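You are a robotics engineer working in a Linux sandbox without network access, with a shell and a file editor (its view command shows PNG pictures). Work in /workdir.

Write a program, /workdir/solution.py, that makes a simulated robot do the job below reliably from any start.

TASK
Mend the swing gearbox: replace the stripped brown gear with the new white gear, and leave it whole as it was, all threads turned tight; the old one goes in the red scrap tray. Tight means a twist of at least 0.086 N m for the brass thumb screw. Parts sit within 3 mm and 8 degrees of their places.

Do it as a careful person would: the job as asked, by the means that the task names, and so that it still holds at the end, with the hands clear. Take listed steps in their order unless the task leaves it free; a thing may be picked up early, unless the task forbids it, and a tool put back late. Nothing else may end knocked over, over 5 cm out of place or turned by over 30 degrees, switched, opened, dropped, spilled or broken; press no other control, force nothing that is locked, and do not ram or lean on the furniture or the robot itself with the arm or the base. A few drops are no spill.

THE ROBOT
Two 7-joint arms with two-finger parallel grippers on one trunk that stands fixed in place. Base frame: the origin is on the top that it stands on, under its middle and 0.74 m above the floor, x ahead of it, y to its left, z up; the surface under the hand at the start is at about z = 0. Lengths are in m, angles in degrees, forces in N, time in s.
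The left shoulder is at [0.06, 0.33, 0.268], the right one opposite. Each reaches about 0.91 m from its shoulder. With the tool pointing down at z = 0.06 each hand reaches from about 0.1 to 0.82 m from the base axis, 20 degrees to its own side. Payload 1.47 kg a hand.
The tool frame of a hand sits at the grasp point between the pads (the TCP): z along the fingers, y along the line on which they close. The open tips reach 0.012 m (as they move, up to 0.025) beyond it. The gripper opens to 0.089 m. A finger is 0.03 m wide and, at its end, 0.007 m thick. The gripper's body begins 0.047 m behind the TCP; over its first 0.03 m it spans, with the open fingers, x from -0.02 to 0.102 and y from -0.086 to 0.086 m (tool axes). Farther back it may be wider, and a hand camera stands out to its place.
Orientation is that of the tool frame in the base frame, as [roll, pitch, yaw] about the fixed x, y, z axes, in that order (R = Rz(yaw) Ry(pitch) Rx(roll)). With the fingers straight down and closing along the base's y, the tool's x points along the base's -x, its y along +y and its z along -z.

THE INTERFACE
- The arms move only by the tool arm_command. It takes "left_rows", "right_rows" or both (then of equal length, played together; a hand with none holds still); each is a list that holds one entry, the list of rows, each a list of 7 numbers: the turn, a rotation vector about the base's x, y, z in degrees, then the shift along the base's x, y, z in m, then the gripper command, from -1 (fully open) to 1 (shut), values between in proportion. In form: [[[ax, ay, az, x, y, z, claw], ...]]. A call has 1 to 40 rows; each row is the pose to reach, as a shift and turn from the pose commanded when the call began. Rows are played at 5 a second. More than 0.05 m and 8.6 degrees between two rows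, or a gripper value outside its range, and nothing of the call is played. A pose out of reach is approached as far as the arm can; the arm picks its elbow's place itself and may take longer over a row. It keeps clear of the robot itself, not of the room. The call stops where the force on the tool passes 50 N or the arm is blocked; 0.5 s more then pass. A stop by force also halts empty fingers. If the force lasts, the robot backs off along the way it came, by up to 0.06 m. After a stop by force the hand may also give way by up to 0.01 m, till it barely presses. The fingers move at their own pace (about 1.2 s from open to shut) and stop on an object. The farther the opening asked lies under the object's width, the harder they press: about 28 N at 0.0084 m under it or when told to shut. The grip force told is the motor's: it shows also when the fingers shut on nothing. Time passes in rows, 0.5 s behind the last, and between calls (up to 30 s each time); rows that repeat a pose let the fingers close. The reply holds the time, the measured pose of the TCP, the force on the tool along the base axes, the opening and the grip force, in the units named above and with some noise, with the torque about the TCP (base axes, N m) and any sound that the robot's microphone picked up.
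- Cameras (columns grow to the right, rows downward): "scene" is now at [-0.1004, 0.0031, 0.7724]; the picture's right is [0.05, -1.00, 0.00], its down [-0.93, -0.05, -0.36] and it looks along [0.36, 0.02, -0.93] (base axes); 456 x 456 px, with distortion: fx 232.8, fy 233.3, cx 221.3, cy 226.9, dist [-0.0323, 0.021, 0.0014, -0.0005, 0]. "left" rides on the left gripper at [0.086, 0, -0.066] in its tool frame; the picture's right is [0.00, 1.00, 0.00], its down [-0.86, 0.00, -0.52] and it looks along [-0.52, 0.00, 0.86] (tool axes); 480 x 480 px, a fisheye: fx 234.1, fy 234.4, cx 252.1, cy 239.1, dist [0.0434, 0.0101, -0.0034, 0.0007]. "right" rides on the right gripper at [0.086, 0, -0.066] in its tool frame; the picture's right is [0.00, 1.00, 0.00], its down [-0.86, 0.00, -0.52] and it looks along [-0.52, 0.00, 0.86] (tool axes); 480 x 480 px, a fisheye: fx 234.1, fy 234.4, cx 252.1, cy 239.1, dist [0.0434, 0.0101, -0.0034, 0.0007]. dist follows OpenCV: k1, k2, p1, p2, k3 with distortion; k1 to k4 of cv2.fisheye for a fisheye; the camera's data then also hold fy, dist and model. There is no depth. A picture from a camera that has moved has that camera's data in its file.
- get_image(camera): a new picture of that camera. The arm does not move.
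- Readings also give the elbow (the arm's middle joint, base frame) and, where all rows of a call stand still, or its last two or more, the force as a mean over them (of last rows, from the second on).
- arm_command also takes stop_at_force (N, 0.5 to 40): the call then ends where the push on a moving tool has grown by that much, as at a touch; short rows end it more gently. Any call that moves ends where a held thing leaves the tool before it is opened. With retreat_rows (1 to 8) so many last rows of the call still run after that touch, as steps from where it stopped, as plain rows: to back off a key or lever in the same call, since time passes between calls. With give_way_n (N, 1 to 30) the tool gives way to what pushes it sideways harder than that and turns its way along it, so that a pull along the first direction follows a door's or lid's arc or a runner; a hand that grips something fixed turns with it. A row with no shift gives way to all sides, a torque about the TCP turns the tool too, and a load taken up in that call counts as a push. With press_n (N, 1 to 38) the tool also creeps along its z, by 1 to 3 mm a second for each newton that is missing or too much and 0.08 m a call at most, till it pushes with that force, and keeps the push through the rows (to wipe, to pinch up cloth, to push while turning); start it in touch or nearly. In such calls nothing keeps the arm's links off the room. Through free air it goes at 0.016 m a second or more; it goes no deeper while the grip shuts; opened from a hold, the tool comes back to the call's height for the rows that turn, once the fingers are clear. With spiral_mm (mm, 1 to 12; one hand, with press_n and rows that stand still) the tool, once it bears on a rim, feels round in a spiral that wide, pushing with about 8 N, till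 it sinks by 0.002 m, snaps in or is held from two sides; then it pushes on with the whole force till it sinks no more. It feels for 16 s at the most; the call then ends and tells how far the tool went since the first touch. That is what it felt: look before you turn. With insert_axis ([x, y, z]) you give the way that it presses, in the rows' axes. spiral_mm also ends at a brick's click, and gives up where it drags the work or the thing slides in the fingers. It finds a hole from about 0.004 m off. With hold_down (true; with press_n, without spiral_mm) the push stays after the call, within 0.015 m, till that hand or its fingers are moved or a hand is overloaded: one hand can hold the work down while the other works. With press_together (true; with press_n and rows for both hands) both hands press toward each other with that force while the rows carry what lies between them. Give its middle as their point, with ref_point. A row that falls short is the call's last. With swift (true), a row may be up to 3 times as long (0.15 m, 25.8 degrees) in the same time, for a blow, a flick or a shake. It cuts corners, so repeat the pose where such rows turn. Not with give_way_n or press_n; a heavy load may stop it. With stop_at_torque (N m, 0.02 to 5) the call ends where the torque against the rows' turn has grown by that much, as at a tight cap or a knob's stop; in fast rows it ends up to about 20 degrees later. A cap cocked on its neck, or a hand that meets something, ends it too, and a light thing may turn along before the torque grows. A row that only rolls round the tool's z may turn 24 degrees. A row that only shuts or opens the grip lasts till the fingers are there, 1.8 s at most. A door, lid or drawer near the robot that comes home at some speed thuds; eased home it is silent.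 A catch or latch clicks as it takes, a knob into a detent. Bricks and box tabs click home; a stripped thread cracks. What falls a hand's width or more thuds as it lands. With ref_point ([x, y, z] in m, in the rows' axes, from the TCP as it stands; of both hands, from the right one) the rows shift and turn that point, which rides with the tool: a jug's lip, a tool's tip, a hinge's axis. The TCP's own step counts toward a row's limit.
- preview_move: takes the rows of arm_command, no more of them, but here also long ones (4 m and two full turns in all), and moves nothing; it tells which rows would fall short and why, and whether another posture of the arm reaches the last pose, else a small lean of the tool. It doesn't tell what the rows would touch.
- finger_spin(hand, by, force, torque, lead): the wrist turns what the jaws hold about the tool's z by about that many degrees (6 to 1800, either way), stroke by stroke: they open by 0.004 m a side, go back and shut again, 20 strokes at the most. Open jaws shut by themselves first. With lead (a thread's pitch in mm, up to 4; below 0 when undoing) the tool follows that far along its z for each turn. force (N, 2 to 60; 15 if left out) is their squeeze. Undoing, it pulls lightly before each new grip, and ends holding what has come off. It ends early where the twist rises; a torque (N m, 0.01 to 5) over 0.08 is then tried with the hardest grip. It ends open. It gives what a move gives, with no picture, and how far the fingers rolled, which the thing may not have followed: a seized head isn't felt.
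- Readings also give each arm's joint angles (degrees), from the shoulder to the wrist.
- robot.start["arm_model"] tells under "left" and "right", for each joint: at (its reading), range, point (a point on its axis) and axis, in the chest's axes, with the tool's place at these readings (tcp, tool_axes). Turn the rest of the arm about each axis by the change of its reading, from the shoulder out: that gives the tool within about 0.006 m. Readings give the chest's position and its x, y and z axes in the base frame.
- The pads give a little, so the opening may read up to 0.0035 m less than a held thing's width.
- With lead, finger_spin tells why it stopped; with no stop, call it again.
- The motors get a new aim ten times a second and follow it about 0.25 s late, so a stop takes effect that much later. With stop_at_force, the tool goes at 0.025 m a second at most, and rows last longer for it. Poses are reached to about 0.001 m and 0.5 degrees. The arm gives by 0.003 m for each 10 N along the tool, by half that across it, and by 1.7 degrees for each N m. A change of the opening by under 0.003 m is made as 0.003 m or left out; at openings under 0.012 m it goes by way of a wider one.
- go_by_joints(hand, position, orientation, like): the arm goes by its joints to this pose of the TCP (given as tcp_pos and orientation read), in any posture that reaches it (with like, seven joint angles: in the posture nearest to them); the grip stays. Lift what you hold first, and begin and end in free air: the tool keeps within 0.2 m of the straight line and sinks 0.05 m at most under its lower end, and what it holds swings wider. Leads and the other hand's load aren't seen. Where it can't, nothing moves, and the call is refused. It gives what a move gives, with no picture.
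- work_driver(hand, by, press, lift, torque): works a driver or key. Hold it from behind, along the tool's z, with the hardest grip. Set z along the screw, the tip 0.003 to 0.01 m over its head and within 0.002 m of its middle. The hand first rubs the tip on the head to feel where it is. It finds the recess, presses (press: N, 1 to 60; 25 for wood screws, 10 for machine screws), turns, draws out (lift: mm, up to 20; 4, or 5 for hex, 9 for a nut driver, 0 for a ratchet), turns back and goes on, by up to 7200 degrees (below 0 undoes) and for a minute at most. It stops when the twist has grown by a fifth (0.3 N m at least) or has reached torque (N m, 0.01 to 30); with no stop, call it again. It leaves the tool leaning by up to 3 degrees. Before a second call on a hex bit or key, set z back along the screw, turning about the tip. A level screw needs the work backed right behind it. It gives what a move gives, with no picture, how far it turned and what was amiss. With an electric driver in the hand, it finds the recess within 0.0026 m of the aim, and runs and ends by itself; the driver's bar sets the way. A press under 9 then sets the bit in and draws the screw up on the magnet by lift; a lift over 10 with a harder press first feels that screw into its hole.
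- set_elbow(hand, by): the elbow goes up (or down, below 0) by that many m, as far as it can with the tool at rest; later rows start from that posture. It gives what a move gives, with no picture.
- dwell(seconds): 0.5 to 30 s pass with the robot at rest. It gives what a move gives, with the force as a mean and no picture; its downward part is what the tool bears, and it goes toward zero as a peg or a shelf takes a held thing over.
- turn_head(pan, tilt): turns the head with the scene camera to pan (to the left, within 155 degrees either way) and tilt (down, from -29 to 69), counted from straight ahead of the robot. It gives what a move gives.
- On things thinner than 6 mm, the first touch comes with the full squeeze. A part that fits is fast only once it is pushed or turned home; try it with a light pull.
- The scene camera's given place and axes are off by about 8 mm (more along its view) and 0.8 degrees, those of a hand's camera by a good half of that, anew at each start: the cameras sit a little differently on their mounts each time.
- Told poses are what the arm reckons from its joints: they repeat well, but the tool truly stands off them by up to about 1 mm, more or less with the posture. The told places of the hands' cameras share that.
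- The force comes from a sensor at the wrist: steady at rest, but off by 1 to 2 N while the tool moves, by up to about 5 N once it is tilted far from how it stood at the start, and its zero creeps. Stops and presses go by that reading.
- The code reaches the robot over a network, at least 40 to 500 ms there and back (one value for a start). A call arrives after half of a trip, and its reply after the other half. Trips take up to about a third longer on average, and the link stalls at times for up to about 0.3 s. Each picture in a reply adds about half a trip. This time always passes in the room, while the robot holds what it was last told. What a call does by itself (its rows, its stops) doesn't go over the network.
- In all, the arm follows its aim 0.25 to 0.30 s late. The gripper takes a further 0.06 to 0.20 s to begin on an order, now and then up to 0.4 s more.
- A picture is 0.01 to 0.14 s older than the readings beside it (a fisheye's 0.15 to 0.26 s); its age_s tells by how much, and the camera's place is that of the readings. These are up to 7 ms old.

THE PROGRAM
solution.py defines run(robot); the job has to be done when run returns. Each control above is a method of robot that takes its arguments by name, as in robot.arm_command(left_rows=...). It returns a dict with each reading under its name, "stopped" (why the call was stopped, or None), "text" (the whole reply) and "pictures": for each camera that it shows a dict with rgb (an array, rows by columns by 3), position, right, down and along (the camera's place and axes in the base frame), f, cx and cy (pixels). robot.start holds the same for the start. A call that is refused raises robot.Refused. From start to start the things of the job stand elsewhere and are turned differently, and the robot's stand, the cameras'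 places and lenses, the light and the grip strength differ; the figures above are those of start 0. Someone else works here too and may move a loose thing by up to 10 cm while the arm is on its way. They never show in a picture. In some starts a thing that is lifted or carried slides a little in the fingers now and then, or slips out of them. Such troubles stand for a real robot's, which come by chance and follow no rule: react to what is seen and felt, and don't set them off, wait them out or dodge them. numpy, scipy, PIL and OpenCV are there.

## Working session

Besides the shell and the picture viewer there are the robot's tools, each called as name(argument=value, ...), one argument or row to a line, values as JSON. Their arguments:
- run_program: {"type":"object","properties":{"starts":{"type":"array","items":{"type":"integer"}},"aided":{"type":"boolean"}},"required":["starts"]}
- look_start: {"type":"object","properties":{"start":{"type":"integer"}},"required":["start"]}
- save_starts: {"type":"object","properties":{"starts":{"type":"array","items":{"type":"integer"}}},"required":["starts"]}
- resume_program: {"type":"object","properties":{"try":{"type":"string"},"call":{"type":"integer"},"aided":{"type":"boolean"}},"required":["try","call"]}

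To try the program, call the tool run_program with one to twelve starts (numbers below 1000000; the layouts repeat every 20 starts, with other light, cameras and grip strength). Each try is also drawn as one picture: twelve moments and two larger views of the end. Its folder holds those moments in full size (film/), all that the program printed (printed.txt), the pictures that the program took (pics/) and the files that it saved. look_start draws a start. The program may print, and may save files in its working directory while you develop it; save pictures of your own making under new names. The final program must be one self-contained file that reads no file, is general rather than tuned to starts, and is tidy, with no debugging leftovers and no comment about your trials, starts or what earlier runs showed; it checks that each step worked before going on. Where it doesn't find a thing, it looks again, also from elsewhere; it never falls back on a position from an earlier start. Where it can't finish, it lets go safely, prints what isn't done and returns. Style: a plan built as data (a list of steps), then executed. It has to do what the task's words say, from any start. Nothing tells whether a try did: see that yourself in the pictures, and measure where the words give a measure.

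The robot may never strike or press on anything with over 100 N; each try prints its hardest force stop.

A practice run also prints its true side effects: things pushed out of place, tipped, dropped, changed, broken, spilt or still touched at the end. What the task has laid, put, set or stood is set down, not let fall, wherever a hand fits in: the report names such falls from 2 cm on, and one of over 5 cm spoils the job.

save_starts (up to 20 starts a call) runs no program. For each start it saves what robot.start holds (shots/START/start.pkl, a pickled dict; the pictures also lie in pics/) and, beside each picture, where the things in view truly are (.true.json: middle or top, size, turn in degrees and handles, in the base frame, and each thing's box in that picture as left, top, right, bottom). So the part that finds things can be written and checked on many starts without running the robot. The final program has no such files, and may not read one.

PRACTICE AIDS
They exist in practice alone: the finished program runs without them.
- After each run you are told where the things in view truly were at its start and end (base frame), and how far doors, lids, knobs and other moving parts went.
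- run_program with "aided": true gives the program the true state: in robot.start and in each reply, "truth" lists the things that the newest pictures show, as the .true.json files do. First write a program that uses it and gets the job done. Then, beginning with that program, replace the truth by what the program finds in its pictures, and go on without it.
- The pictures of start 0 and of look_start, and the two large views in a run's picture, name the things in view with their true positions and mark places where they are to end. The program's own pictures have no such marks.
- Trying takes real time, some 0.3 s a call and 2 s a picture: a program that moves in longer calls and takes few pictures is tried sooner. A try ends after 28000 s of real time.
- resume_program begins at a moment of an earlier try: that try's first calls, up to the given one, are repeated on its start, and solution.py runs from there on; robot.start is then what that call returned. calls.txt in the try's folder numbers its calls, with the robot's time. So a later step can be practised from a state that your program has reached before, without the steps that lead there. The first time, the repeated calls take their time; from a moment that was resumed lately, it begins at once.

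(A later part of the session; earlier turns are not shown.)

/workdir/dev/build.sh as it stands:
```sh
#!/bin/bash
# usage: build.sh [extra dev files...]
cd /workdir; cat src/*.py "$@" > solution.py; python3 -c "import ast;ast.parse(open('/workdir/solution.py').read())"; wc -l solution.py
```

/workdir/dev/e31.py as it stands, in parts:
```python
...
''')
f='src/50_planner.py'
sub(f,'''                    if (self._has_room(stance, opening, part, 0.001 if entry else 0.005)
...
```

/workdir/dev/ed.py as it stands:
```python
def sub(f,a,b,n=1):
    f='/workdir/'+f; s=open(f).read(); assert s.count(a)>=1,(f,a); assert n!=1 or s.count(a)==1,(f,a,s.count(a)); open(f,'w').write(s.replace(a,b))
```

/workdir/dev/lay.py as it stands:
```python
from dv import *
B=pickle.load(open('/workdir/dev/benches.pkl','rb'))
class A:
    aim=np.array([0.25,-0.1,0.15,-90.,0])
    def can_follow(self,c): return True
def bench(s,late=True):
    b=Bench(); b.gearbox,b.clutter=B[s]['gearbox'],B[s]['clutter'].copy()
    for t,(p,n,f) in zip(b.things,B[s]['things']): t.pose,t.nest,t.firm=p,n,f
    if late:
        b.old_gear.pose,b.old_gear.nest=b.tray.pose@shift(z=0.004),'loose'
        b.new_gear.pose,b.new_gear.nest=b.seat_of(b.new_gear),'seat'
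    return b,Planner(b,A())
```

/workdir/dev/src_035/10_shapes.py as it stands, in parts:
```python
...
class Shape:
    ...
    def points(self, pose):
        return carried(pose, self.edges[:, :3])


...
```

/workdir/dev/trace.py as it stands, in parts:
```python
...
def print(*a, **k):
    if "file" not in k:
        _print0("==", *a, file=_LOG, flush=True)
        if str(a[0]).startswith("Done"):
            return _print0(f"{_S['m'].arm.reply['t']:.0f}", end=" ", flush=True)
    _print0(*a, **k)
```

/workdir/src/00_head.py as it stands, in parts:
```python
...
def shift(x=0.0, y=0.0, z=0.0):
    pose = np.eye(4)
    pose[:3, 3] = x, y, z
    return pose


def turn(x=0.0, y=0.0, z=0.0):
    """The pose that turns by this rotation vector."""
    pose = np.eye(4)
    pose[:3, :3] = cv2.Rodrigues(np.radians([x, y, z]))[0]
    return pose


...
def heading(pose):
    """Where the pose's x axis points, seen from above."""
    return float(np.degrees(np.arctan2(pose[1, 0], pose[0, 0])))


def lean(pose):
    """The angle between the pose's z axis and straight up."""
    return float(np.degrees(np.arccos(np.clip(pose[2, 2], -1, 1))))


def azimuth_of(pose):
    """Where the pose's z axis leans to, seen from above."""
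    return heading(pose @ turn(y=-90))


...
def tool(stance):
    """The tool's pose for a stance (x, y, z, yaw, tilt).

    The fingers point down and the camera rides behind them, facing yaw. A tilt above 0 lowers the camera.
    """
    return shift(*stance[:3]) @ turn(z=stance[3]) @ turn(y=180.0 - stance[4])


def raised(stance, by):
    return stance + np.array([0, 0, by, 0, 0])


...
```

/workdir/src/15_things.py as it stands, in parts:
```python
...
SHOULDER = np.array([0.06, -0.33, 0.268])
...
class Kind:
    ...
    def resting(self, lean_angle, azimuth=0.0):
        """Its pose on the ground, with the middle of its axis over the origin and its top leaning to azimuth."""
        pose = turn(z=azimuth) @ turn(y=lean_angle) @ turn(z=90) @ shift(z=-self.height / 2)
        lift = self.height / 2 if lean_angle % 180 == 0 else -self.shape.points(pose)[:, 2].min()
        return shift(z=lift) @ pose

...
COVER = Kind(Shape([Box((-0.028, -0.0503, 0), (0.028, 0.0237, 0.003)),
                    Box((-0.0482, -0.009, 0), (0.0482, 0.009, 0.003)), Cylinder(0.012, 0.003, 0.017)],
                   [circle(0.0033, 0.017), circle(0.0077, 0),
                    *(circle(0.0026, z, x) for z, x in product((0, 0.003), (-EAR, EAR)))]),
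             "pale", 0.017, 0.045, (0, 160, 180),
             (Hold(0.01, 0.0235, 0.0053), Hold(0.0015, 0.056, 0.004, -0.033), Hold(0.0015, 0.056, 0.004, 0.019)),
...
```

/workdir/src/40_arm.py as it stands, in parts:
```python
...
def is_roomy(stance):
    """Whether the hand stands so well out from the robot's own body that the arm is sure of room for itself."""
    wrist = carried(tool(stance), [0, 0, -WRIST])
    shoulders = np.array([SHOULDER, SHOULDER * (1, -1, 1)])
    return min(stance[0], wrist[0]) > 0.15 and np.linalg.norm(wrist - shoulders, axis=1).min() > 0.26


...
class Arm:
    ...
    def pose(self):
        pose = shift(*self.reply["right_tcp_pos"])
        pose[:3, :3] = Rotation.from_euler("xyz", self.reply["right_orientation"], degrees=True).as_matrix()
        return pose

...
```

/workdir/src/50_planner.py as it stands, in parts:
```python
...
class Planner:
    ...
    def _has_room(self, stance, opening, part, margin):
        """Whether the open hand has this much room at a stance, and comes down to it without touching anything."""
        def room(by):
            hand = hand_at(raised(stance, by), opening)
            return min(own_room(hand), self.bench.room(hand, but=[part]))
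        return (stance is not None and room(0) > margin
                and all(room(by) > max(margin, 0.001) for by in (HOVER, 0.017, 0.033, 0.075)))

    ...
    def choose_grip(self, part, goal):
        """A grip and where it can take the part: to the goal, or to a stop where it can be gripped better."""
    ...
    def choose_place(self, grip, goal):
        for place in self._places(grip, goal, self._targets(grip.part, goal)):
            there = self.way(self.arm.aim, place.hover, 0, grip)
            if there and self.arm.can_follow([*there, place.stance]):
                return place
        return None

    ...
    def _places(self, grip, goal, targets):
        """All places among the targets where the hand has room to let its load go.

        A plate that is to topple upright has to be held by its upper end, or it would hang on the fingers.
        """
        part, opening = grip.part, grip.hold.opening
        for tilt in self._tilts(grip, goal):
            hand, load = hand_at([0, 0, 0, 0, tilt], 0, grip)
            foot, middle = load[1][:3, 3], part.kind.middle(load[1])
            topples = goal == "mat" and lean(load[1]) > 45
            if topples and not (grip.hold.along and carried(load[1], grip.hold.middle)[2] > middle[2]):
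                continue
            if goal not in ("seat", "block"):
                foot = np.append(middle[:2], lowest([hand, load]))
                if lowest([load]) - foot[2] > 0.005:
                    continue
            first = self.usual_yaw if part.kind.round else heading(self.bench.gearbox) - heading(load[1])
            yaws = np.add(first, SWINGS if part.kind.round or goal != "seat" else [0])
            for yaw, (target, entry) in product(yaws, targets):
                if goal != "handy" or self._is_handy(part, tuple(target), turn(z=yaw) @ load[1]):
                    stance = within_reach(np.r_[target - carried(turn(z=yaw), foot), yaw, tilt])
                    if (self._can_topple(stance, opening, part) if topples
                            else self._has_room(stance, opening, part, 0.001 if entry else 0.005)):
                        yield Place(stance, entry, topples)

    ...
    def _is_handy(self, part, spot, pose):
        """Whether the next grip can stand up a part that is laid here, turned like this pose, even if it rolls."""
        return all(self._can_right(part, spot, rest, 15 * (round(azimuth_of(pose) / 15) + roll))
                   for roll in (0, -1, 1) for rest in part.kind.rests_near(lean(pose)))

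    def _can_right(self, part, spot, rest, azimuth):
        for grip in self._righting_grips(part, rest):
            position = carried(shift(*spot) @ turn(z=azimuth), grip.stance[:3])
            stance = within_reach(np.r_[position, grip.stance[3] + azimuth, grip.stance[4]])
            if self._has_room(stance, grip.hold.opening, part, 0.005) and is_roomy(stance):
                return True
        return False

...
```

run_program(
  starts=[74,75,77,86,89,92],
  aided=true,
)

```text
start 74: the program ran to its end; ended at 857 s after 515 calls; force stops 0; side effects: none; picture: runs/041_start74/film.png
truly, at the start (base frame, m): white gear middle [0.153, -0.185, 0.013], turned 85.0 degrees; cream gearbox cover middle [0.323, -0.133, 0.081], turned -90.0 degrees; brass thumb screw middle [0.283, -0.12, 0.081], turned -90.0 degrees; brass thumb screw middle [0.363, -0.12, 0.081], turned -90.0 degrees; black swing knob middle [0.323, -0.12, 0.105], turned -90.0 degrees; red scrap tray top [0.303, 0.135, 0.004], turned -90.0 degrees; leaflet middle [0.598, -0.207, 0.133], turned -88.0 degrees; red scrap tray middle [0.303, 0.135, 0.012], turned -90.0 degrees; screw block middle [0.368, -0.355, 0.009], turned -90.0 degrees; black dimmer knob middle [0.353, 0.295, 0.008], turned -90.0 degrees; cream fan regulator middle [0.273, 0.325, 0.02], turned -90.0 degrees; blue regulator knob middle [0.353, 0.355, 0.008], turned -55.0 degrees
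truly, at the end (base frame, m): white gear middle [0.153, -0.185, 0.013], turned 85.0 degrees; cream gearbox cover middle [0.323, -0.133, 0.081], turned -92.0 degrees; brass thumb screw middle [0.367, -0.377, 0.024], turned -103.0 degrees; brass thumb screw middle [0.368, -0.333, 0.024], turned -94.0 degrees; black swing knob middle [0.212, -0.082, 0.01], turned -89.0 degrees; red scrap tray top [0.303, 0.135, 0.004], turned -90.0 degrees; leaflet middle [0.598, -0.207, 0.133], turned -88.0 degrees; white socket module middle [0.273, 0.41, 0.015], turned -90.0 degrees; screw block middle [0.368, -0.355, 0.009], turned -90.0 degrees; fan switchboard middle [0.333, 0.6, 0.023], turned -90.0 degrees; red scrap tray middle [0.303, 0.135, 0.012], turned -90.0 degrees; grey dimmer module middle [0.353, 0.42, 0.02], turned -90.0 degrees; cream fan regulator middle [0.273, 0.325, 0.02], turned -90.0 degrees; blue regulator knob middle [0.353, 0.355, 0.008], turned -55.0 degrees; black dimmer knob middle [0.353, 0.295, 0.008], turned -90.0 degrees
Mishap: the cover slipped out of the fingers.
426 Mishap: the cover slipped out of the fingers.
531 Mishap: the cover slipped out of the fingers.
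652 Mishap: the cover slipped out of the fingers.
744 Mishap: the cover slipped out of the fingers.
851

start 75: the program ran to its end; ended at 817 s after 492 calls; force stops 0; side effects: none; picture: runs/041_start75/film.png
truly, at the start (base frame, m): white gear middle [0.203, -0.088, 0.013], turned 36.0 degrees; cream gearbox cover middle [0.323, -0.033, 0.081], turned -90.0 degrees; brass thumb screw middle [0.283, -0.02, 0.081], turned -90.0 degrees; brass thumb screw middle [0.363, -0.02, 0.081], turned -90.0 degrees; black swing knob middle [0.323, -0.02, 0.105], turned -90.0 degrees; red scrap tray top [0.197, 0.018, 0.004], turned 1.0 degrees; leaflet middle [0.535, 0.012, 0.133], turned -87.0 degrees; screw block middle [0.368, -0.255, 0.009], turned -90.0 degrees; black dimmer knob middle [0.353, 0.395, 0.008], turned -90.0 degrees; red scrap tray middle [0.197, 0.018, 0.012], turned 1.0 degrees; cream fan regulator middle [0.273, 0.425, 0.02], turned -90.0 degrees; blue regulator knob middle [0.353, 0.455, 0.008], turned -55.0 degrees; grey dimmer module middle [0.353, 0.52, 0.02], turned -90.0 degrees
truly, at the end (base frame, m): white gear middle [0.203, -0.088, 0.013], turned 36.0 degrees; cream gearbox cover middle [0.324, -0.033, 0.081], turned -90.0 degrees; brass thumb screw middle [0.368, -0.232, 0.024], turned -108.0 degrees; brass thumb screw middle [0.369, -0.277, 0.024], turned -108.0 degrees; black swing knob middle [0.386, -0.138, 0.01], turned -90.0 degrees; red scrap tray top [0.197, 0.018, 0.004], turned 1.0 degrees; leaflet middle [0.535, 0.012, 0.133], turned -87.0 degrees; red scrap tray middle [0.197, 0.018, 0.012], turned 1.0 degrees; white socket module middle [0.273, 0.51, 0.015], turned -90.0 degrees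; cream fan regulator middle [0.273, 0.425, 0.02], turned -90.0 degrees; screw block middle [0.368, -0.255, 0.009], turned -90.0 degrees; grey dimmer module middle [0.353, 0.52, 0.02], turned -90.0 degrees; blue regulator knob middle [0.353, 0.455, 0.008], turned -55.0 degrees; black dimmer knob middle [0.353, 0.395, 0.008], turned -90.0 degrees; fan switchboard middle [0.333, 0.7, 0.023], turned -90.0 degrees
Mishap: the cover slipped out of the fingers.
422 Mishap: the cover slipped out of the fingers.
523 Mishap: the cover slipped out of the fingers.
625 Mishap: the cover slipped out of the fingers.
718 Mishap: the cover slipped out of the fingers.
811

start 77: the program ran to its end; ended at 925 s after 541 calls; force stops 0; side effects: none; picture: runs/041_start77/film.png
truly, at the start (base frame, m): white gear middle [0.419, -0.188, 0.013], turned 172.0 degrees; cream gearbox cover middle [0.323, -0.233, 0.081], turned -90.0 degrees; brass thumb screw middle [0.283, -0.22, 0.081], turned -90.0 degrees; brass thumb screw middle [0.363, -0.22, 0.081], turned -90.0 degrees; black swing knob middle [0.323, -0.22, 0.105], turned -90.0 degrees; red scrap tray top [0.303, 0.035, 0.004], turned -90.0 degrees; screw block middle [0.368, -0.455, 0.009], turned -90.0 degrees; red scrap tray middle [0.303, 0.035, 0.012], turned -90.0 degrees; leaflet middle [0.589, -0.248, 0.133], turned -78.0 degrees
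truly, at the end (base frame, m): white gear middle [0.419, -0.188, 0.013], turned 172.0 degrees; cream gearbox cover middle [0.323, -0.233, 0.081], turned -90.0 degrees; brass thumb screw middle [0.369, -0.477, 0.024], turned -84.0 degrees; brass thumb screw middle [0.369, -0.432, 0.024], turned -78.0 degrees; black swing knob middle [0.289, -0.3, 0.01], turned 172.0 degrees; red scrap tray top [0.303, 0.035, 0.004], turned -90.0 degrees; leaflet middle [0.589, -0.248, 0.133], turned -78.0 degrees; fan switchboard middle [0.333, 0.5, 0.023], turned -90.0 degrees; screw block middle [0.368, -0.455, 0.009], turned -90.0 degrees; red scrap tray middle [0.303, 0.035, 0.012], turned -90.0 degrees; white socket module middle [0.273, 0.31, 0.015], turned -90.0 degrees; grey dimmer module middle [0.353, 0.32, 0.02], turned -90.0 degrees; cream fan regulator middle [0.273, 0.225, 0.02], turned -90.0 degrees; blue regulator knob middle [0.353, 0.255, 0.008], turned -55.0 degrees
Mishap: the knob slipped out of the fingers.
Mishap: the cover slipped out of the fingers.
450 Mishap: the cover slipped out of the fingers.
542 Mishap: the cover slipped out of the fingers.
640 Mishap: the cover slipped out of the fingers.
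819 Mishap: the cover slipped out of the fingers.
919

start 86: the program ran to its end; ended at 1433 s after 924 calls; force stops 0; side effects: none; picture: runs/041_start86/film.png
truly, at the start (base frame, m): white gear middle [0.373, -0.099, 0.013], turned -129.0 degrees; cream gearbox cover middle [0.273, -0.083, 0.081], turned -90.0 degrees; brass thumb screw middle [0.233, -0.07, 0.081], turned -90.0 degrees; brass thumb screw middle [0.313, -0.07, 0.081], turned -90.0 degrees; black swing knob middle [0.273, -0.07, 0.105], turned -90.0 degrees; red scrap tray top [0.253, 0.185, 0.004], turned -90.0 degrees; leaflet middle [0.512, 0.051, 0.133], turned -91.0 degrees; red scrap tray middle [0.253, 0.185, 0.012], turned -90.0 degrees; screw block middle [0.318, -0.305, 0.009], turned -90.0 degrees; black dimmer knob middle [0.303, 0.345, 0.008], turned -90.0 degrees; cream fan regulator middle [0.223, 0.375, 0.02], turned -90.0 degrees; blue regulator knob middle [0.303, 0.405, 0.008], turned -55.0 degrees
truly, at the end (base frame, m): black crank gear middle [0.273, -0.094, 0.055], turned -90.0 degrees; white gear middle [0.373, -0.099, 0.013], turned -129.0 degrees; cream gearbox cover middle [0.132, 0.1, 0.009], turned 90.0 degrees; brass thumb screw middle [0.318, -0.327, 0.024], turned -106.0 degrees; brass thumb screw middle [0.318, -0.282, 0.024], turned -108.0 degrees; black swing knob middle [0.168, -0.021, 0.01], turned -91.0 degrees; stripped brown gear middle [0.273, -0.07, 0.069], turned -90.0 degrees; red scrap tray top [0.253, 0.185, 0.004], turned -90.0 degrees; red scrap tray middle [0.253, 0.185, 0.012], turned -90.0 degrees; white socket module middle [0.223, 0.46, 0.015], turned -90.0 degrees; grey dimmer module middle [0.303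, 0.47, 0.02], turned -90.0 degrees; cream fan regulator middle [0.223, 0.375, 0.02], turned -90.0 degrees; blue regulator knob middle [0.303, 0.405, 0.008], turned -55.0 degrees; fan switchboard middle [0.283, 0.65, 0.023], turned -90.0 degrees; black dimmer knob middle [0.303, 0.345, 0.008], turned -90.0 degrees; leaflet middle [0.512, 0.051, 0.133], turned -91.0 degrees
Mishap: the cover slipped out of the fingers.
469 Mishap: the cover slipped out of the fingers.
581 Mishap: the cover slipped out of the fingers.
683 Mishap: the cover slipped out of the fingers.
798 Mishap: the cover slipped out of the fingers.
Stopped: the cover didn't get there in 8 tries

start 89: the program ran to its end; ended at 840 s after 503 calls; force stops 0; side effects: none; picture: runs/041_start89/film.png
truly, at the start (base frame, m): white gear middle [0.187, -0.226, 0.013], turned 35.0 degrees; cream gearbox cover middle [0.323, -0.133, 0.081], turned -90.0 degrees; brass thumb screw middle [0.283, -0.12, 0.081], turned -90.0 degrees; brass thumb screw middle [0.363, -0.12, 0.081], turned -90.0 degrees; black swing knob middle [0.323, -0.12, 0.105], turned -90.0 degrees; red scrap tray top [0.303, 0.135, 0.004], turned -90.0 degrees; leaflet middle [0.616, -0.207, 0.133], turned -88.0 degrees; screw block middle [0.368, -0.355, 0.009], turned -90.0 degrees; red scrap tray middle [0.303, 0.135, 0.012], turned -90.0 degrees; black dimmer knob middle [0.353, 0.295, 0.008], turned -90.0 degrees; cream fan regulator middle [0.273, 0.325, 0.02], turned -90.0 degrees; blue regulator knob middle [0.353, 0.355, 0.008], turned -55.0 degrees; grey dimmer module middle [0.353, 0.42, 0.02], turned -90.0 degrees
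truly, at the end (base frame, m): white gear middle [0.187, -0.226, 0.013], turned 35.0 degrees; cream gearbox cover middle [0.324, -0.133, 0.081], turned -90.0 degrees; brass thumb screw middle [0.367, -0.377, 0.024], turned -104.0 degrees; brass thumb screw middle [0.368, -0.333, 0.024], turned -101.0 degrees; black swing knob middle [0.203, -0.132, 0.01], turned 85.0 degrees; red scrap tray top [0.303, 0.135, 0.004], turned -90.0 degrees; white socket module middle [0.273, 0.41, 0.015], turned -90.0 degrees; leaflet middle [0.616, -0.207, 0.133], turned -88.0 degrees; screw block middle [0.368, -0.355, 0.009], turned -90.0 degrees; fan switchboard middle [0.333, 0.6, 0.023], turned -90.0 degrees; red scrap tray middle [0.303, 0.135, 0.012], turned -90.0 degrees; grey dimmer module middle [0.353, 0.42, 0.02], turned -90.0 degrees; cream fan regulator middle [0.273, 0.325, 0.02], turned -90.0 degrees; blue regulator knob middle [0.353, 0.355, 0.008], turned -55.0 degrees; black dimmer knob middle [0.353, 0.295, 0.008], turned -90.0 degrees
Mishap: the cover slipped out of the fingers.
416 Mishap: the cover slipped out of the fingers.
514 Mishap: the cover slipped out of the fingers.
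623 Mishap: the cover slipped out of the fingers.
723 Mishap: the cover slipped out of the fingers.
833

start 92: the program ran to its end; ended at 1546 s after 973 calls; force stops 0; side effects: none; picture: runs/041_start92/film.png
truly, at the start (base frame, m): white gear middle [0.316, -0.167, 0.013], turned 156.0 degrees; cream gearbox cover middle [0.323, -0.033, 0.081], turned -90.0 degrees; brass thumb screw middle [0.283, -0.02, 0.081], turned -90.0 degrees; brass thumb screw middle [0.363, -0.02, 0.081], turned -90.0 degrees; black swing knob middle [0.323, -0.02, 0.105], turned -90.0 degrees; red scrap tray top [0.226, -0.017, 0.004], turned 100.0 degrees; screw block middle [0.368, -0.255, 0.009], turned -90.0 degrees; leaflet middle [0.587, -0.015, 0.133], turned -103.0 degrees; red scrap tray middle [0.226, -0.017, 0.012], turned 100.0 degrees; black dimmer knob middle [0.353, 0.395, 0.008], turned -90.0 degrees; cream fan regulator middle [0.273, 0.425, 0.02], turned -90.0 degrees
truly, at the end (base frame, m): black crank gear middle [0.323, -0.044, 0.055], turned -90.0 degrees; white gear middle [0.316, -0.167, 0.013], turned 156.0 degrees; cream gearbox cover middle [0.102, 0.132, 0.009], turned 90.0 degrees; brass thumb screw middle [0.368, -0.232, 0.024], turned -110.0 degrees; brass thumb screw middle [0.367, -0.277, 0.024], turned -107.0 degrees; black swing knob middle [0.22, 0.121, 0.01], turned -59.0 degrees; stripped brown gear middle [0.323, -0.02, 0.069], turned -90.0 degrees; red scrap tray top [0.226, -0.017, 0.004], turned 100.0 degrees; red scrap tray middle [0.226, -0.017, 0.012], turned 100.0 degrees; white socket module middle [0.273, 0.51, 0.015], turned -90.0 degrees; cream fan regulator middle [0.273, 0.425, 0.02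], turned -90.0 degrees; grey dimmer module middle [0.353, 0.52, 0.02], turned -90.0 degrees; blue regulator knob middle [0.353, 0.455, 0.008], turned -55.0 degrees; black dimmer knob middle [0.353, 0.395, 0.008], turned -90.0 degrees; fan switchboard middle [0.333, 0.7, 0.023], turned -90.0 degrees
Mishap: the cover slipped out of the fingers.
482 Mishap: the cover slipped out of the fingers.
607 Mishap: the cover slipped out of the fingers.
Mishap: the cover slipped out of the fingers.
Stopped: the cover didn't get there in 8 tries
```

```bash
cd /workdir; for d in runs/041_*; do echo $d; grep "== DROP" $d/trace.txt | cut -c1-150; done; for s in 86 92; do echo "--- $s"; grep -v "^   \[" runs/041_start$s/trace.txt | tac | sed '/== DROP/q' | tac | head -28 | cut -c1-170; done
```

```text
runs/041_start74
== DROP from [209.0, -19.0, 179.0] -> [([218.0, -28.0, 9.0], -101.0, 0, 'rel', [-105.0, 92.0, 9.0])]
== DROP from [241.0, -50.0, 161.0] -> [([218.0, -40.0, 20.0], -126.0, 18, 'rel', [-105.0, 80.0, 20.0])]
== DROP from [200.0, 18.0, 150.0] -> [([192.0, 32.0, 9.0], -104.0, 0, 'rel', [-131.0, 152.0, 9.0])]
== DROP from [216.0, 5.0, 160.0] -> [([219.0, 37.0, 9.0], -116.0, 0, 'rel', [-104.0, 157.0, 9.0])]
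== DROP from [217.0, -22.0, 178.0] -> [([215.0, -27.0, 9.0], -89.0, 0, 'rel', [-108.0, 93.0, 9.0])]
runs/041_start75
== DROP from [284.0, -153.0, 174.0] -> [([285.0, -159.0, 9.0], -89.0, 0, 'rel', [-38.0, -139.0, 9.0])]
== DROP from [285.0, -150.0, 170.0] -> [([284.0, -158.0, 9.0], -89.0, 0, 'rel', [-39.0, -138.0, 9.0])]
== DROP from [281.0, -139.0, 162.0] -> [([254.0, -131.0, 9.0], -106.0, 0, 'rel', [-69.0, -111.0, 9.0])]
== DROP from [270.0, -158.0, 171.0] -> [([269.0, -168.0, 9.0], -89.0, 0, 'rel', [-54.0, -148.0, 9.0])]
== DROP from [282.0, -163.0, 176.0] -> [([283.0, -172.0, 9.0], -90.0, 0, 'rel', [-40.0, -152.0, 9.0])]
runs/041_start77
== DROP from [192.0, -123.0, 158.0] -> [([191.0, -129.0, 9.0], -88.0, 0, 'rel', [-132.0, 91.0, 9.0])]
== DROP from [189.0, -121.0, 186.0] -> [([190.0, -127.0, 9.0], -89.0, 0, 'rel', [-133.0, 93.0, 9.0])]
== DROP from [207.0, -113.0, 153.0] -> [([191.0, -90.0, 9.0], -44.0, 0, 'rel', [-132.0, 130.0, 9.0])]
== DROP from [261.0, -179.0, 170.0] -> [([98.0, -235.0, 8.0], -51.0, 160, 'rel', [-225.0, -15.0, 8.0])]
== DROP from [223.0, -153.0, 180.0] -> [([221.0, -161.0, 9.0], -89.0, 0, 'rel', [-102.0, 59.0, 9.0])]
runs/041_start86
== DROP from [160.0, 67.0, 183.0] -> [([178.0, 62.0, 9.0], -62.0, 0, 'rel', [-95.0, 132.0, 9.0])]
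== DROP from [197.0, 26.0, 146.0] -> [([219.0, 60.0, 22.0], -85.0, 22, 'rel', [-54.0, 130.0, 22.0])]
== DROP from [181.0, 44.0, 147.0] -> [([169.0, 97.0, 9.0], -128.0, 0, 'rel', [-104.0, 167.0, 9.0])]
== DROP from [189.0, 9.0, 181.0] -> [([175.0, 20.0, 20.0], -124.0, 18, 'rel', [-98.0, 90.0, 20.0])]
== DROP from [203.0, -5.0, 167.0] -> [([104.0, -62.0, 8.0], -9.0, 160, 'rel', [-169.0, 8.0, 8.0])]
runs/041_start89
== DROP from [234.0, -40.0, 159.0] -> [([212.0, -35.0, 21.0], -72.0, 20, 'rel', [-111.0, 85.0, 21.0])]
== DROP from [235.0, -44.0, 185.0] -> [([210.0, -27.0, 9.0], -105.0, 0, 'rel', [-113.0, 93.0, 9.0])]
== DROP from [226.0, -11.0, 163.0] -> [([243.0, 24.0, 9.0], -176.0, 0, 'rel', [-80.0, 144.0, 9.0])]
== DROP from [227.0, -34.0, 185.0] -> [([227.0, -41.0, 9.0], -90.0, 0, 'rel', [-96.0, 79.0, 9.0])]
== DROP from [228.0, -38.0, 189.0] -> [([218.0, -31.0, 9.0], -61.0, 0, 'rel', [-105.0, 89.0, 9.0])]
runs/041_start92
== DROP from [215.0, 36.0, 173.0] -> [([208.0, 94.0, 12.0], 78.0, 172, 'rel', [-115.0, 115.0, 12.0])]
== DROP from [218.0, 33.0, 170.0] -> [([213.0, 25.0, 33.0], -88.0, 0, 'rel', [-110.0, 46.0, 33.0])]
== DROP from [206.0, 63.0, 162.0] -> [([172.0, 152.0, 9.0], 134.0, 180, 'rel', [-151.0, 173.0, 9.0])]
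--- 86
== DROP from [203.0, -5.0, 167.0] -> [([104.0, -62.0, 8.0], -9.0, 160, 'rel', [-169.0, 8.0, 8.0])]
== Mishap: the cover slipped out of the fingers.
  find cover loose merit 1.64 at [93.8, -60.6, 20.1] lean 160 heading -99.0 ERR [-0.8, -0.1, -0.5] true yaw -9.0 tilt 160
  find_fallen (5.4s) ('cover', 3, 'merit 1.89 at [91.2, -60.3, 12.1] lean 160 az 171 ERR [-0.5, -0.2, -0.5] true yaw -9.0 tilt 160')
  choose_grip (3.7s) ('cover', [132.0, -66.7, 26.0], [-189.0, -8.0], 0.056, 'upturned')
  find cover fallen merit 2.34 at [94.2, -60.7, 20.1] lean 160 heading -99.0 ERR [-0.4, -0.2, -0.5] true yaw -9.0 tilt 160
  choose_grip (3.6s) ('cover', [132.2, -66.7, 26.0], [-189.0, -8.0], 0.056, 'upturned')
  memorise (0.0s) ('cover', [-39.2, -0.0, 0.5], 'seems', [-0.2, 0.6], -98.7, 'ERR [-0.1, 1.0, -0.5] true yaw -8.0 tilt 160')
  choose_place (0.4s) ('upturned', ([132.6, 120.3, 35.8], [-91.0, -28.0]))
  choose_place (0.2s) ('upturned', ([132.6, 120.3, 35.8], [-91.0, -28.0]))
  sink (0.0s) (np.True_, [0.1, -0.4, 0.1])
  find cover loose merit 1.93 at [132.4, 85.3, 17.0] lean 180 heading -0.1 ERR [-0.5, 0.6, -0.5] true yaw 90.0 tilt 180
  find cover loose merit 1.96 at [133.6, 85.0, 17.0] lean 180 heading -0.0 ERR [0.6, 0.3, -0.5] true yaw 90.0 tilt 180
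  find_fallen (5.2s) ('cover', 3, 'merit 1.77 at [133.4, 84.5, 8.5] lean 180 az -64 ERR [0.4, -0.2, -0.5] true yaw 90.0 tilt 180')
  choose_grip (4.4s) ('cover', [133.5, 117.5, 32.9], [-90.1, 0.0], 0.056, 'upturned')
  find cover fallen merit 2.23 at [133.1, 84.4, 17.0] lean 180 heading -0.1 ERR [0.2, -0.3, -0.5] true yaw 90.0 tilt 180
  choose_grip (4.0s) ('cover', [133.2, 117.4, 32.9], [-90.1, 0.0], 0.056, 'upturned')
  memorise (0.0s) ('cover', [-33.3, 0.0, 16.6], 'seems', [-0.8, 0.2], -0.3, 'ERR [-0.5, 0.1, -0.3] true yaw 90.0 tilt 180')
  choose_place (0.2s) ('upturned', ([132.1, 119.3, 33.6], [-90.1, 0.0]))
  choose_place (0.2s) ('upturned', ([132.1, 119.3, 33.6], [-90.1, 0.0]))
  sink (0.0s) (np.True_, [-0.1, 0.2, 0.4])
  find cover loose merit 1.86 at [132.7, 86.2, 17.0] lean 180 heading -0.2 ERR [0.7, -0.5, -0.5] true yaw 90.0 tilt 180
  find cover loose merit 1.96 at [132.7, 86.6, 17.0] lean 180 heading -0.1 ERR [0.7, -0.1, -0.5] true yaw 90.0 tilt 180
  find_fallen (4.9s) ('cover', 3, 'merit 1.79 at [132.6, 86.1, 8.5] lean 180 az -64 ERR [0.6, -0.6, -0.5] true yaw 90.0 tilt 180')
  choose_grip (4.3s) ('cover', [132.7, 119.1, 32.9], [-90.1, 0.0], 0.056, 'upturned')
  find cover fallen merit 2.20 at [132.6, 86.3, 17.0] lean 180 heading -0.1 ERR [0.6, -0.4, -0.5] true yaw 90.0 tilt 180
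  choose_grip (3.9s) ('cover', [132.7, 119.3, 32.9], [-90.1, 0.0], 0.056, 'upturned')
  memorise (0.0s) ('cover', [-33.3, 0.0, 16.0], 'seems', [-0.7, -0.1], -0.9, 'ERR [0.3, -0.1, -0.2] true yaw 90.0 tilt 180')
--- 92
== DROP from [206.0, 63.0, 162.0] -> [([172.0, 152.0, 9.0], 134.0, 180, 'rel', [-151.0, 173.0, 9.0])]
== Mishap: the cover slipped out of the fingers.
  find cover loose merit 1.83 at [181.8, 142.1, 17.0] lean 180 heading 43.4 ERR [0.7, -0.2, -0.5] true yaw 134.0 tilt 180
  find_fallen (5.6s) ('cover', 3, 'merit 1.64 at [181.5, 142.2, 8.5] lean 180 az -20 ERR [0.3, -0.2, -0.5] true yaw 134.0 tilt 180')
  choose_grip (4.0s) ('cover', [158.8, 166.1, 32.9], [-46.5, 0.0], 0.056, 'upturned')
  find cover fallen merit 2.22 at [182.2, 140.8, 17.0] lean 180 heading 43.5 ERR [1.1, -1.6, -0.5] true yaw 134.0 tilt 180
  choose_grip (4.6s) ('cover', [159.5, 164.7, 32.9], [-46.5, 0.0], 0.056, 'upturned')
  memorise (0.0s) ('cover', [-33.3, 0.0, 16.0], 'seems', [-0.2, -0.3], 43.3, 'ERR [0.8, -0.5, -0.4] true yaw 134.0 tilt 179')
  choose_place (0.2s) ('upturned', ([102.2, 151.3, 33.0], [-90.3, 0.0]))
  choose_place (0.2s) ('upturned', ([102.2, 151.3, 33.0], [-90.3, 0.0]))
  sink (0.0s) (np.True_, [-0.4, -0.2, -0.3])
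  find cover loose merit 1.89 at [100.9, 118.0, 17.0] lean 180 heading -0.4 ERR [-0.0, 0.3, -0.5] true yaw 90.0 tilt 180
  find cover loose merit 1.96 at [101.3, 118.5, 17.0] lean 180 heading -0.4 ERR [0.3, 0.8, -0.5] true yaw 90.0 tilt 180
  find_fallen (5.6s) ('cover', 3, 'merit 1.59 at [101.6, 117.8, 8.5] lean 180 az -64 ERR [0.7, 0.1, -0.5] true yaw 90.0 tilt 180')
  choose_grip (3.5s) ('cover', [101.9, 150.8, 32.9], [-90.6, 0.0], 0.056, 'upturned')
  find cover fallen merit 2.23 at [101.2, 117.8, 17.0] lean 180 heading -0.6 ERR [0.3, 0.1, -0.5] true yaw 90.0 tilt 180
  choose_grip (3.5s) ('cover', [101.5, 150.8, 32.9], [-90.6, 0.0], 0.056, 'upturned')
  memorise (0.0s) ('cover', [-33.1, 0.0, 15.8], 'seems', [-0.7, -0.1], -0.4, 'ERR [1.2, 0.5, -0.6] true yaw 90.0 tilt 179')
  choose_place (0.2s) ('upturned', ([102.3, 151.1, 32.8], [-90.5, 0.0]))
  choose_place (0.2s) ('upturned', ([102.3, 151.1, 32.8], [-90.5, 0.0]))
  sink (0.0s) (np.True_, [0.1, 0.3, -0.3])
  find cover loose merit 1.82 at [102.1, 117.9, 17.0] lean 180 heading -0.2 ERR [0.2, -0.8, -0.5] true yaw 90.0 tilt 180
  find cover loose merit 1.97 at [102.2, 118.5, 17.0] lean 180 heading -0.0 ERR [0.2, -0.2, -0.5] true yaw 90.0 tilt 180
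  find_fallen (5.5s) ('cover', 3, 'merit 1.58 at [102.2, 118.0, 8.5] lean 180 az -64 ERR [0.2, -0.7, -0.5] true yaw 90.0 tilt 180')
  choose_grip (3.8s) ('cover', [102.3, 151.0, 32.9], [-90.2, 0.0], 0.056, 'upturned')
  find cover fallen merit 2.25 at [102.2, 118.1, 17.0] lean 180 heading -0.2 ERR [0.3, -0.6, -0.5] true yaw 90.0 tilt 180
  choose_grip (3.9s) ('cover', [102.3, 151.1, 32.9], [-90.2, 0.0], 0.056, 'upturned')
  memorise (0.0s) ('cover', [-33.0, 0.0, 16.0], 'seems', [-1.0, -0.4], 0.3, 'ERR [0.8, 0.8, -0.2] true yaw 90.0 tilt 180')
```

```bash
cd /workdir/dev; cat > e32.py <<'EOF'
from ed import sub
f='src/50_planner.py'
sub(f,'''        part, opening = grip.part, grip.hold.opening
        for tilt in''','''        part, opening = grip.part, grip.hold.opening
        to_be_righted = goal == ("handy" if part.kind.round else "upturned")
        for tilt in''')
sub(f,'''                if goal != "handy" or self._is_handy(''','''                if not to_be_righted or self._is_handy(''')
sub(f,'''        return all(self._can_right(part, spot, rest, 15 * (round(azimuth_of(pose) / 15) + roll))
''','''        azimuth = azimuth_of(pose) if part.kind.round else heading(pose @ turn(z=90))
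        return all(self._can_right(part, spot, rest, 15 * (round(azimuth / 15) + roll))
''')
sub(f,'''            if self._has_room(stance, grip.hold.opening, part, 0.005) and is_roomy(stance):
''','''            if stance is not None and is_roomy(stance) and self._has_room(stance, grip.hold.opening, part, 0.005):
''')
EOF
python3 e32.py; ./build.sh; cat > u28.py <<'EOF'
from lay import *
from multiprocessing import Pool
import time
def job(a):
    s,k=a; rng=np.random.default_rng(100*s+k); b,p=bench(s); c=b.cover
    while True:
        c.nest='fallen'; c.pose=shift(rng.uniform(0.07,0.3),b.gearbox[1,3]+rng.uniform(-0.18,0.2))@COVER.resting(rng.choice([160,180]),rng.uniform(0,360))
        pts=COVER.shape.points(c.pose)
        if b.room([c.body],but=[c])>0.001 and np.hypot(*pts[:,:2].T).min()>0.047 and np.hypot(*(pts[:,:2]-SHOULDER[:2]).T).min()>0.062: break
    out=[np.round(c.pose[:2,3],2).tolist(),round(lean(c.pose))]; t=time.time()
    for _ in range(3):
        try: g,stop=p.choose_grip(c,'seat')
        except Mishap: out.append('FAIL'); break
        c.nest='hand'; p.arm.aim=g.stance; pl=p.choose_place(g,stop)
        if pl is None: out.append('NOPLACE'); break
        out.append(stop); c.pose=tool(pl.stance)@g.held; c.nest='fallen'; p.arm.aim=raised(pl.stance,0.05)
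        if stop=='mat': break
    return s,*out,f'{time.time()-t:.0f}s'
with Pool(2) as P:
    for r in P.imap(job,[(s,k) for s in range(74,94) for k in range(2)]): print(*r,flush=True)
EOF
OMP_NUM_THREADS=1 timeout 420 python3 u28.py
```

```text
1956 solution.py
74 [0.09, 0.06] 180 upturned mat 10s
74 [0.2, -0.28] 180 upturned mat 8s
75 [0.15, 0.14] 180 mat 1s
75 [0.1, 0.17] 160 upturned mat 9s
76 [0.09, -0.15] 180 mat 1s
76 [0.12, -0.09] 180 mat 3s
77 [0.18, -0.29] 180 mat 2s
77 [0.12, -0.08] 160 upturned mat 7s
78 [0.16, -0.29] 180 mat 1s
78 [0.23, -0.25] 160 mat 1s
79 [0.15, -0.14] 160 mat 2s
79 [0.18, -0.13] 180 mat 1s
80 [0.13, -0.15] 180 mat 2s
80 [0.2, -0.12] 180 upturned mat 7s
81 [0.13, -0.11] 160 mat 1s
81 [0.12, -0.13] 180 upturned mat 8s
82 [0.16, 0.03] 160 mat 1s
82 [0.19, 0.02] 160 upturned mat 10s
83 [0.22, -0.3] 180 upturned mat 11s
83 [0.14, -0.08] 160 mat 1s
84 [0.15, -0.21] 160 mat 2s
84 [0.1, -0.13] 160 upturned mat 10s
85 [0.18, 0.15] 180 mat 2s
85 [0.14, -0.16] 160 mat 1s
86 [0.23, -0.2] 180 mat 1s
86 [0.13, 0.12] 160 upturned mat 7s
87 [0.16, 0.02] 160 upturned mat 8s
87 [0.16, 0.11] 180 upturned mat 11s
88 [0.13, -0.16] 180 upturned mat 9s
88 [0.19, -0.21] 180 upturned mat 10s
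89 [0.12, -0.22] 180 mat 2s
89 [0.19, -0.16] 180 upturned mat 9s
90 [0.13, -0.25] 160 upturned mat 8s
90 [0.21, 0.01] 180 mat 2s
91 [0.19, -0.0] 160 mat 3s
91 [0.12, -0.1] 180 mat 2s
92 [0.23, -0.16] 160 mat 2s
92 [0.1, -0.16] 160 upturned mat 7s
93 [0.11, 0.07] 160 upturned mat 10s
93 [0.19, 0.14] 160 mat 2s
```

```bash
cd /workdir; dev/build.sh; awk 'length>120' solution.py; grep -n -i "pickle\|open(\|truth\|debug\|trial" solution.py; python3 -m pyflakes solution.py 2>/dev/null; cp solution.py dev/clean_042.py; rm -rf dev/src_042; cp -r src dev/src_042; diff dev/clean_034.py solution.py | grep -c '^[<>]'
```

```text
1956 solution.py
1450:        def is_open(yaw):
144
```

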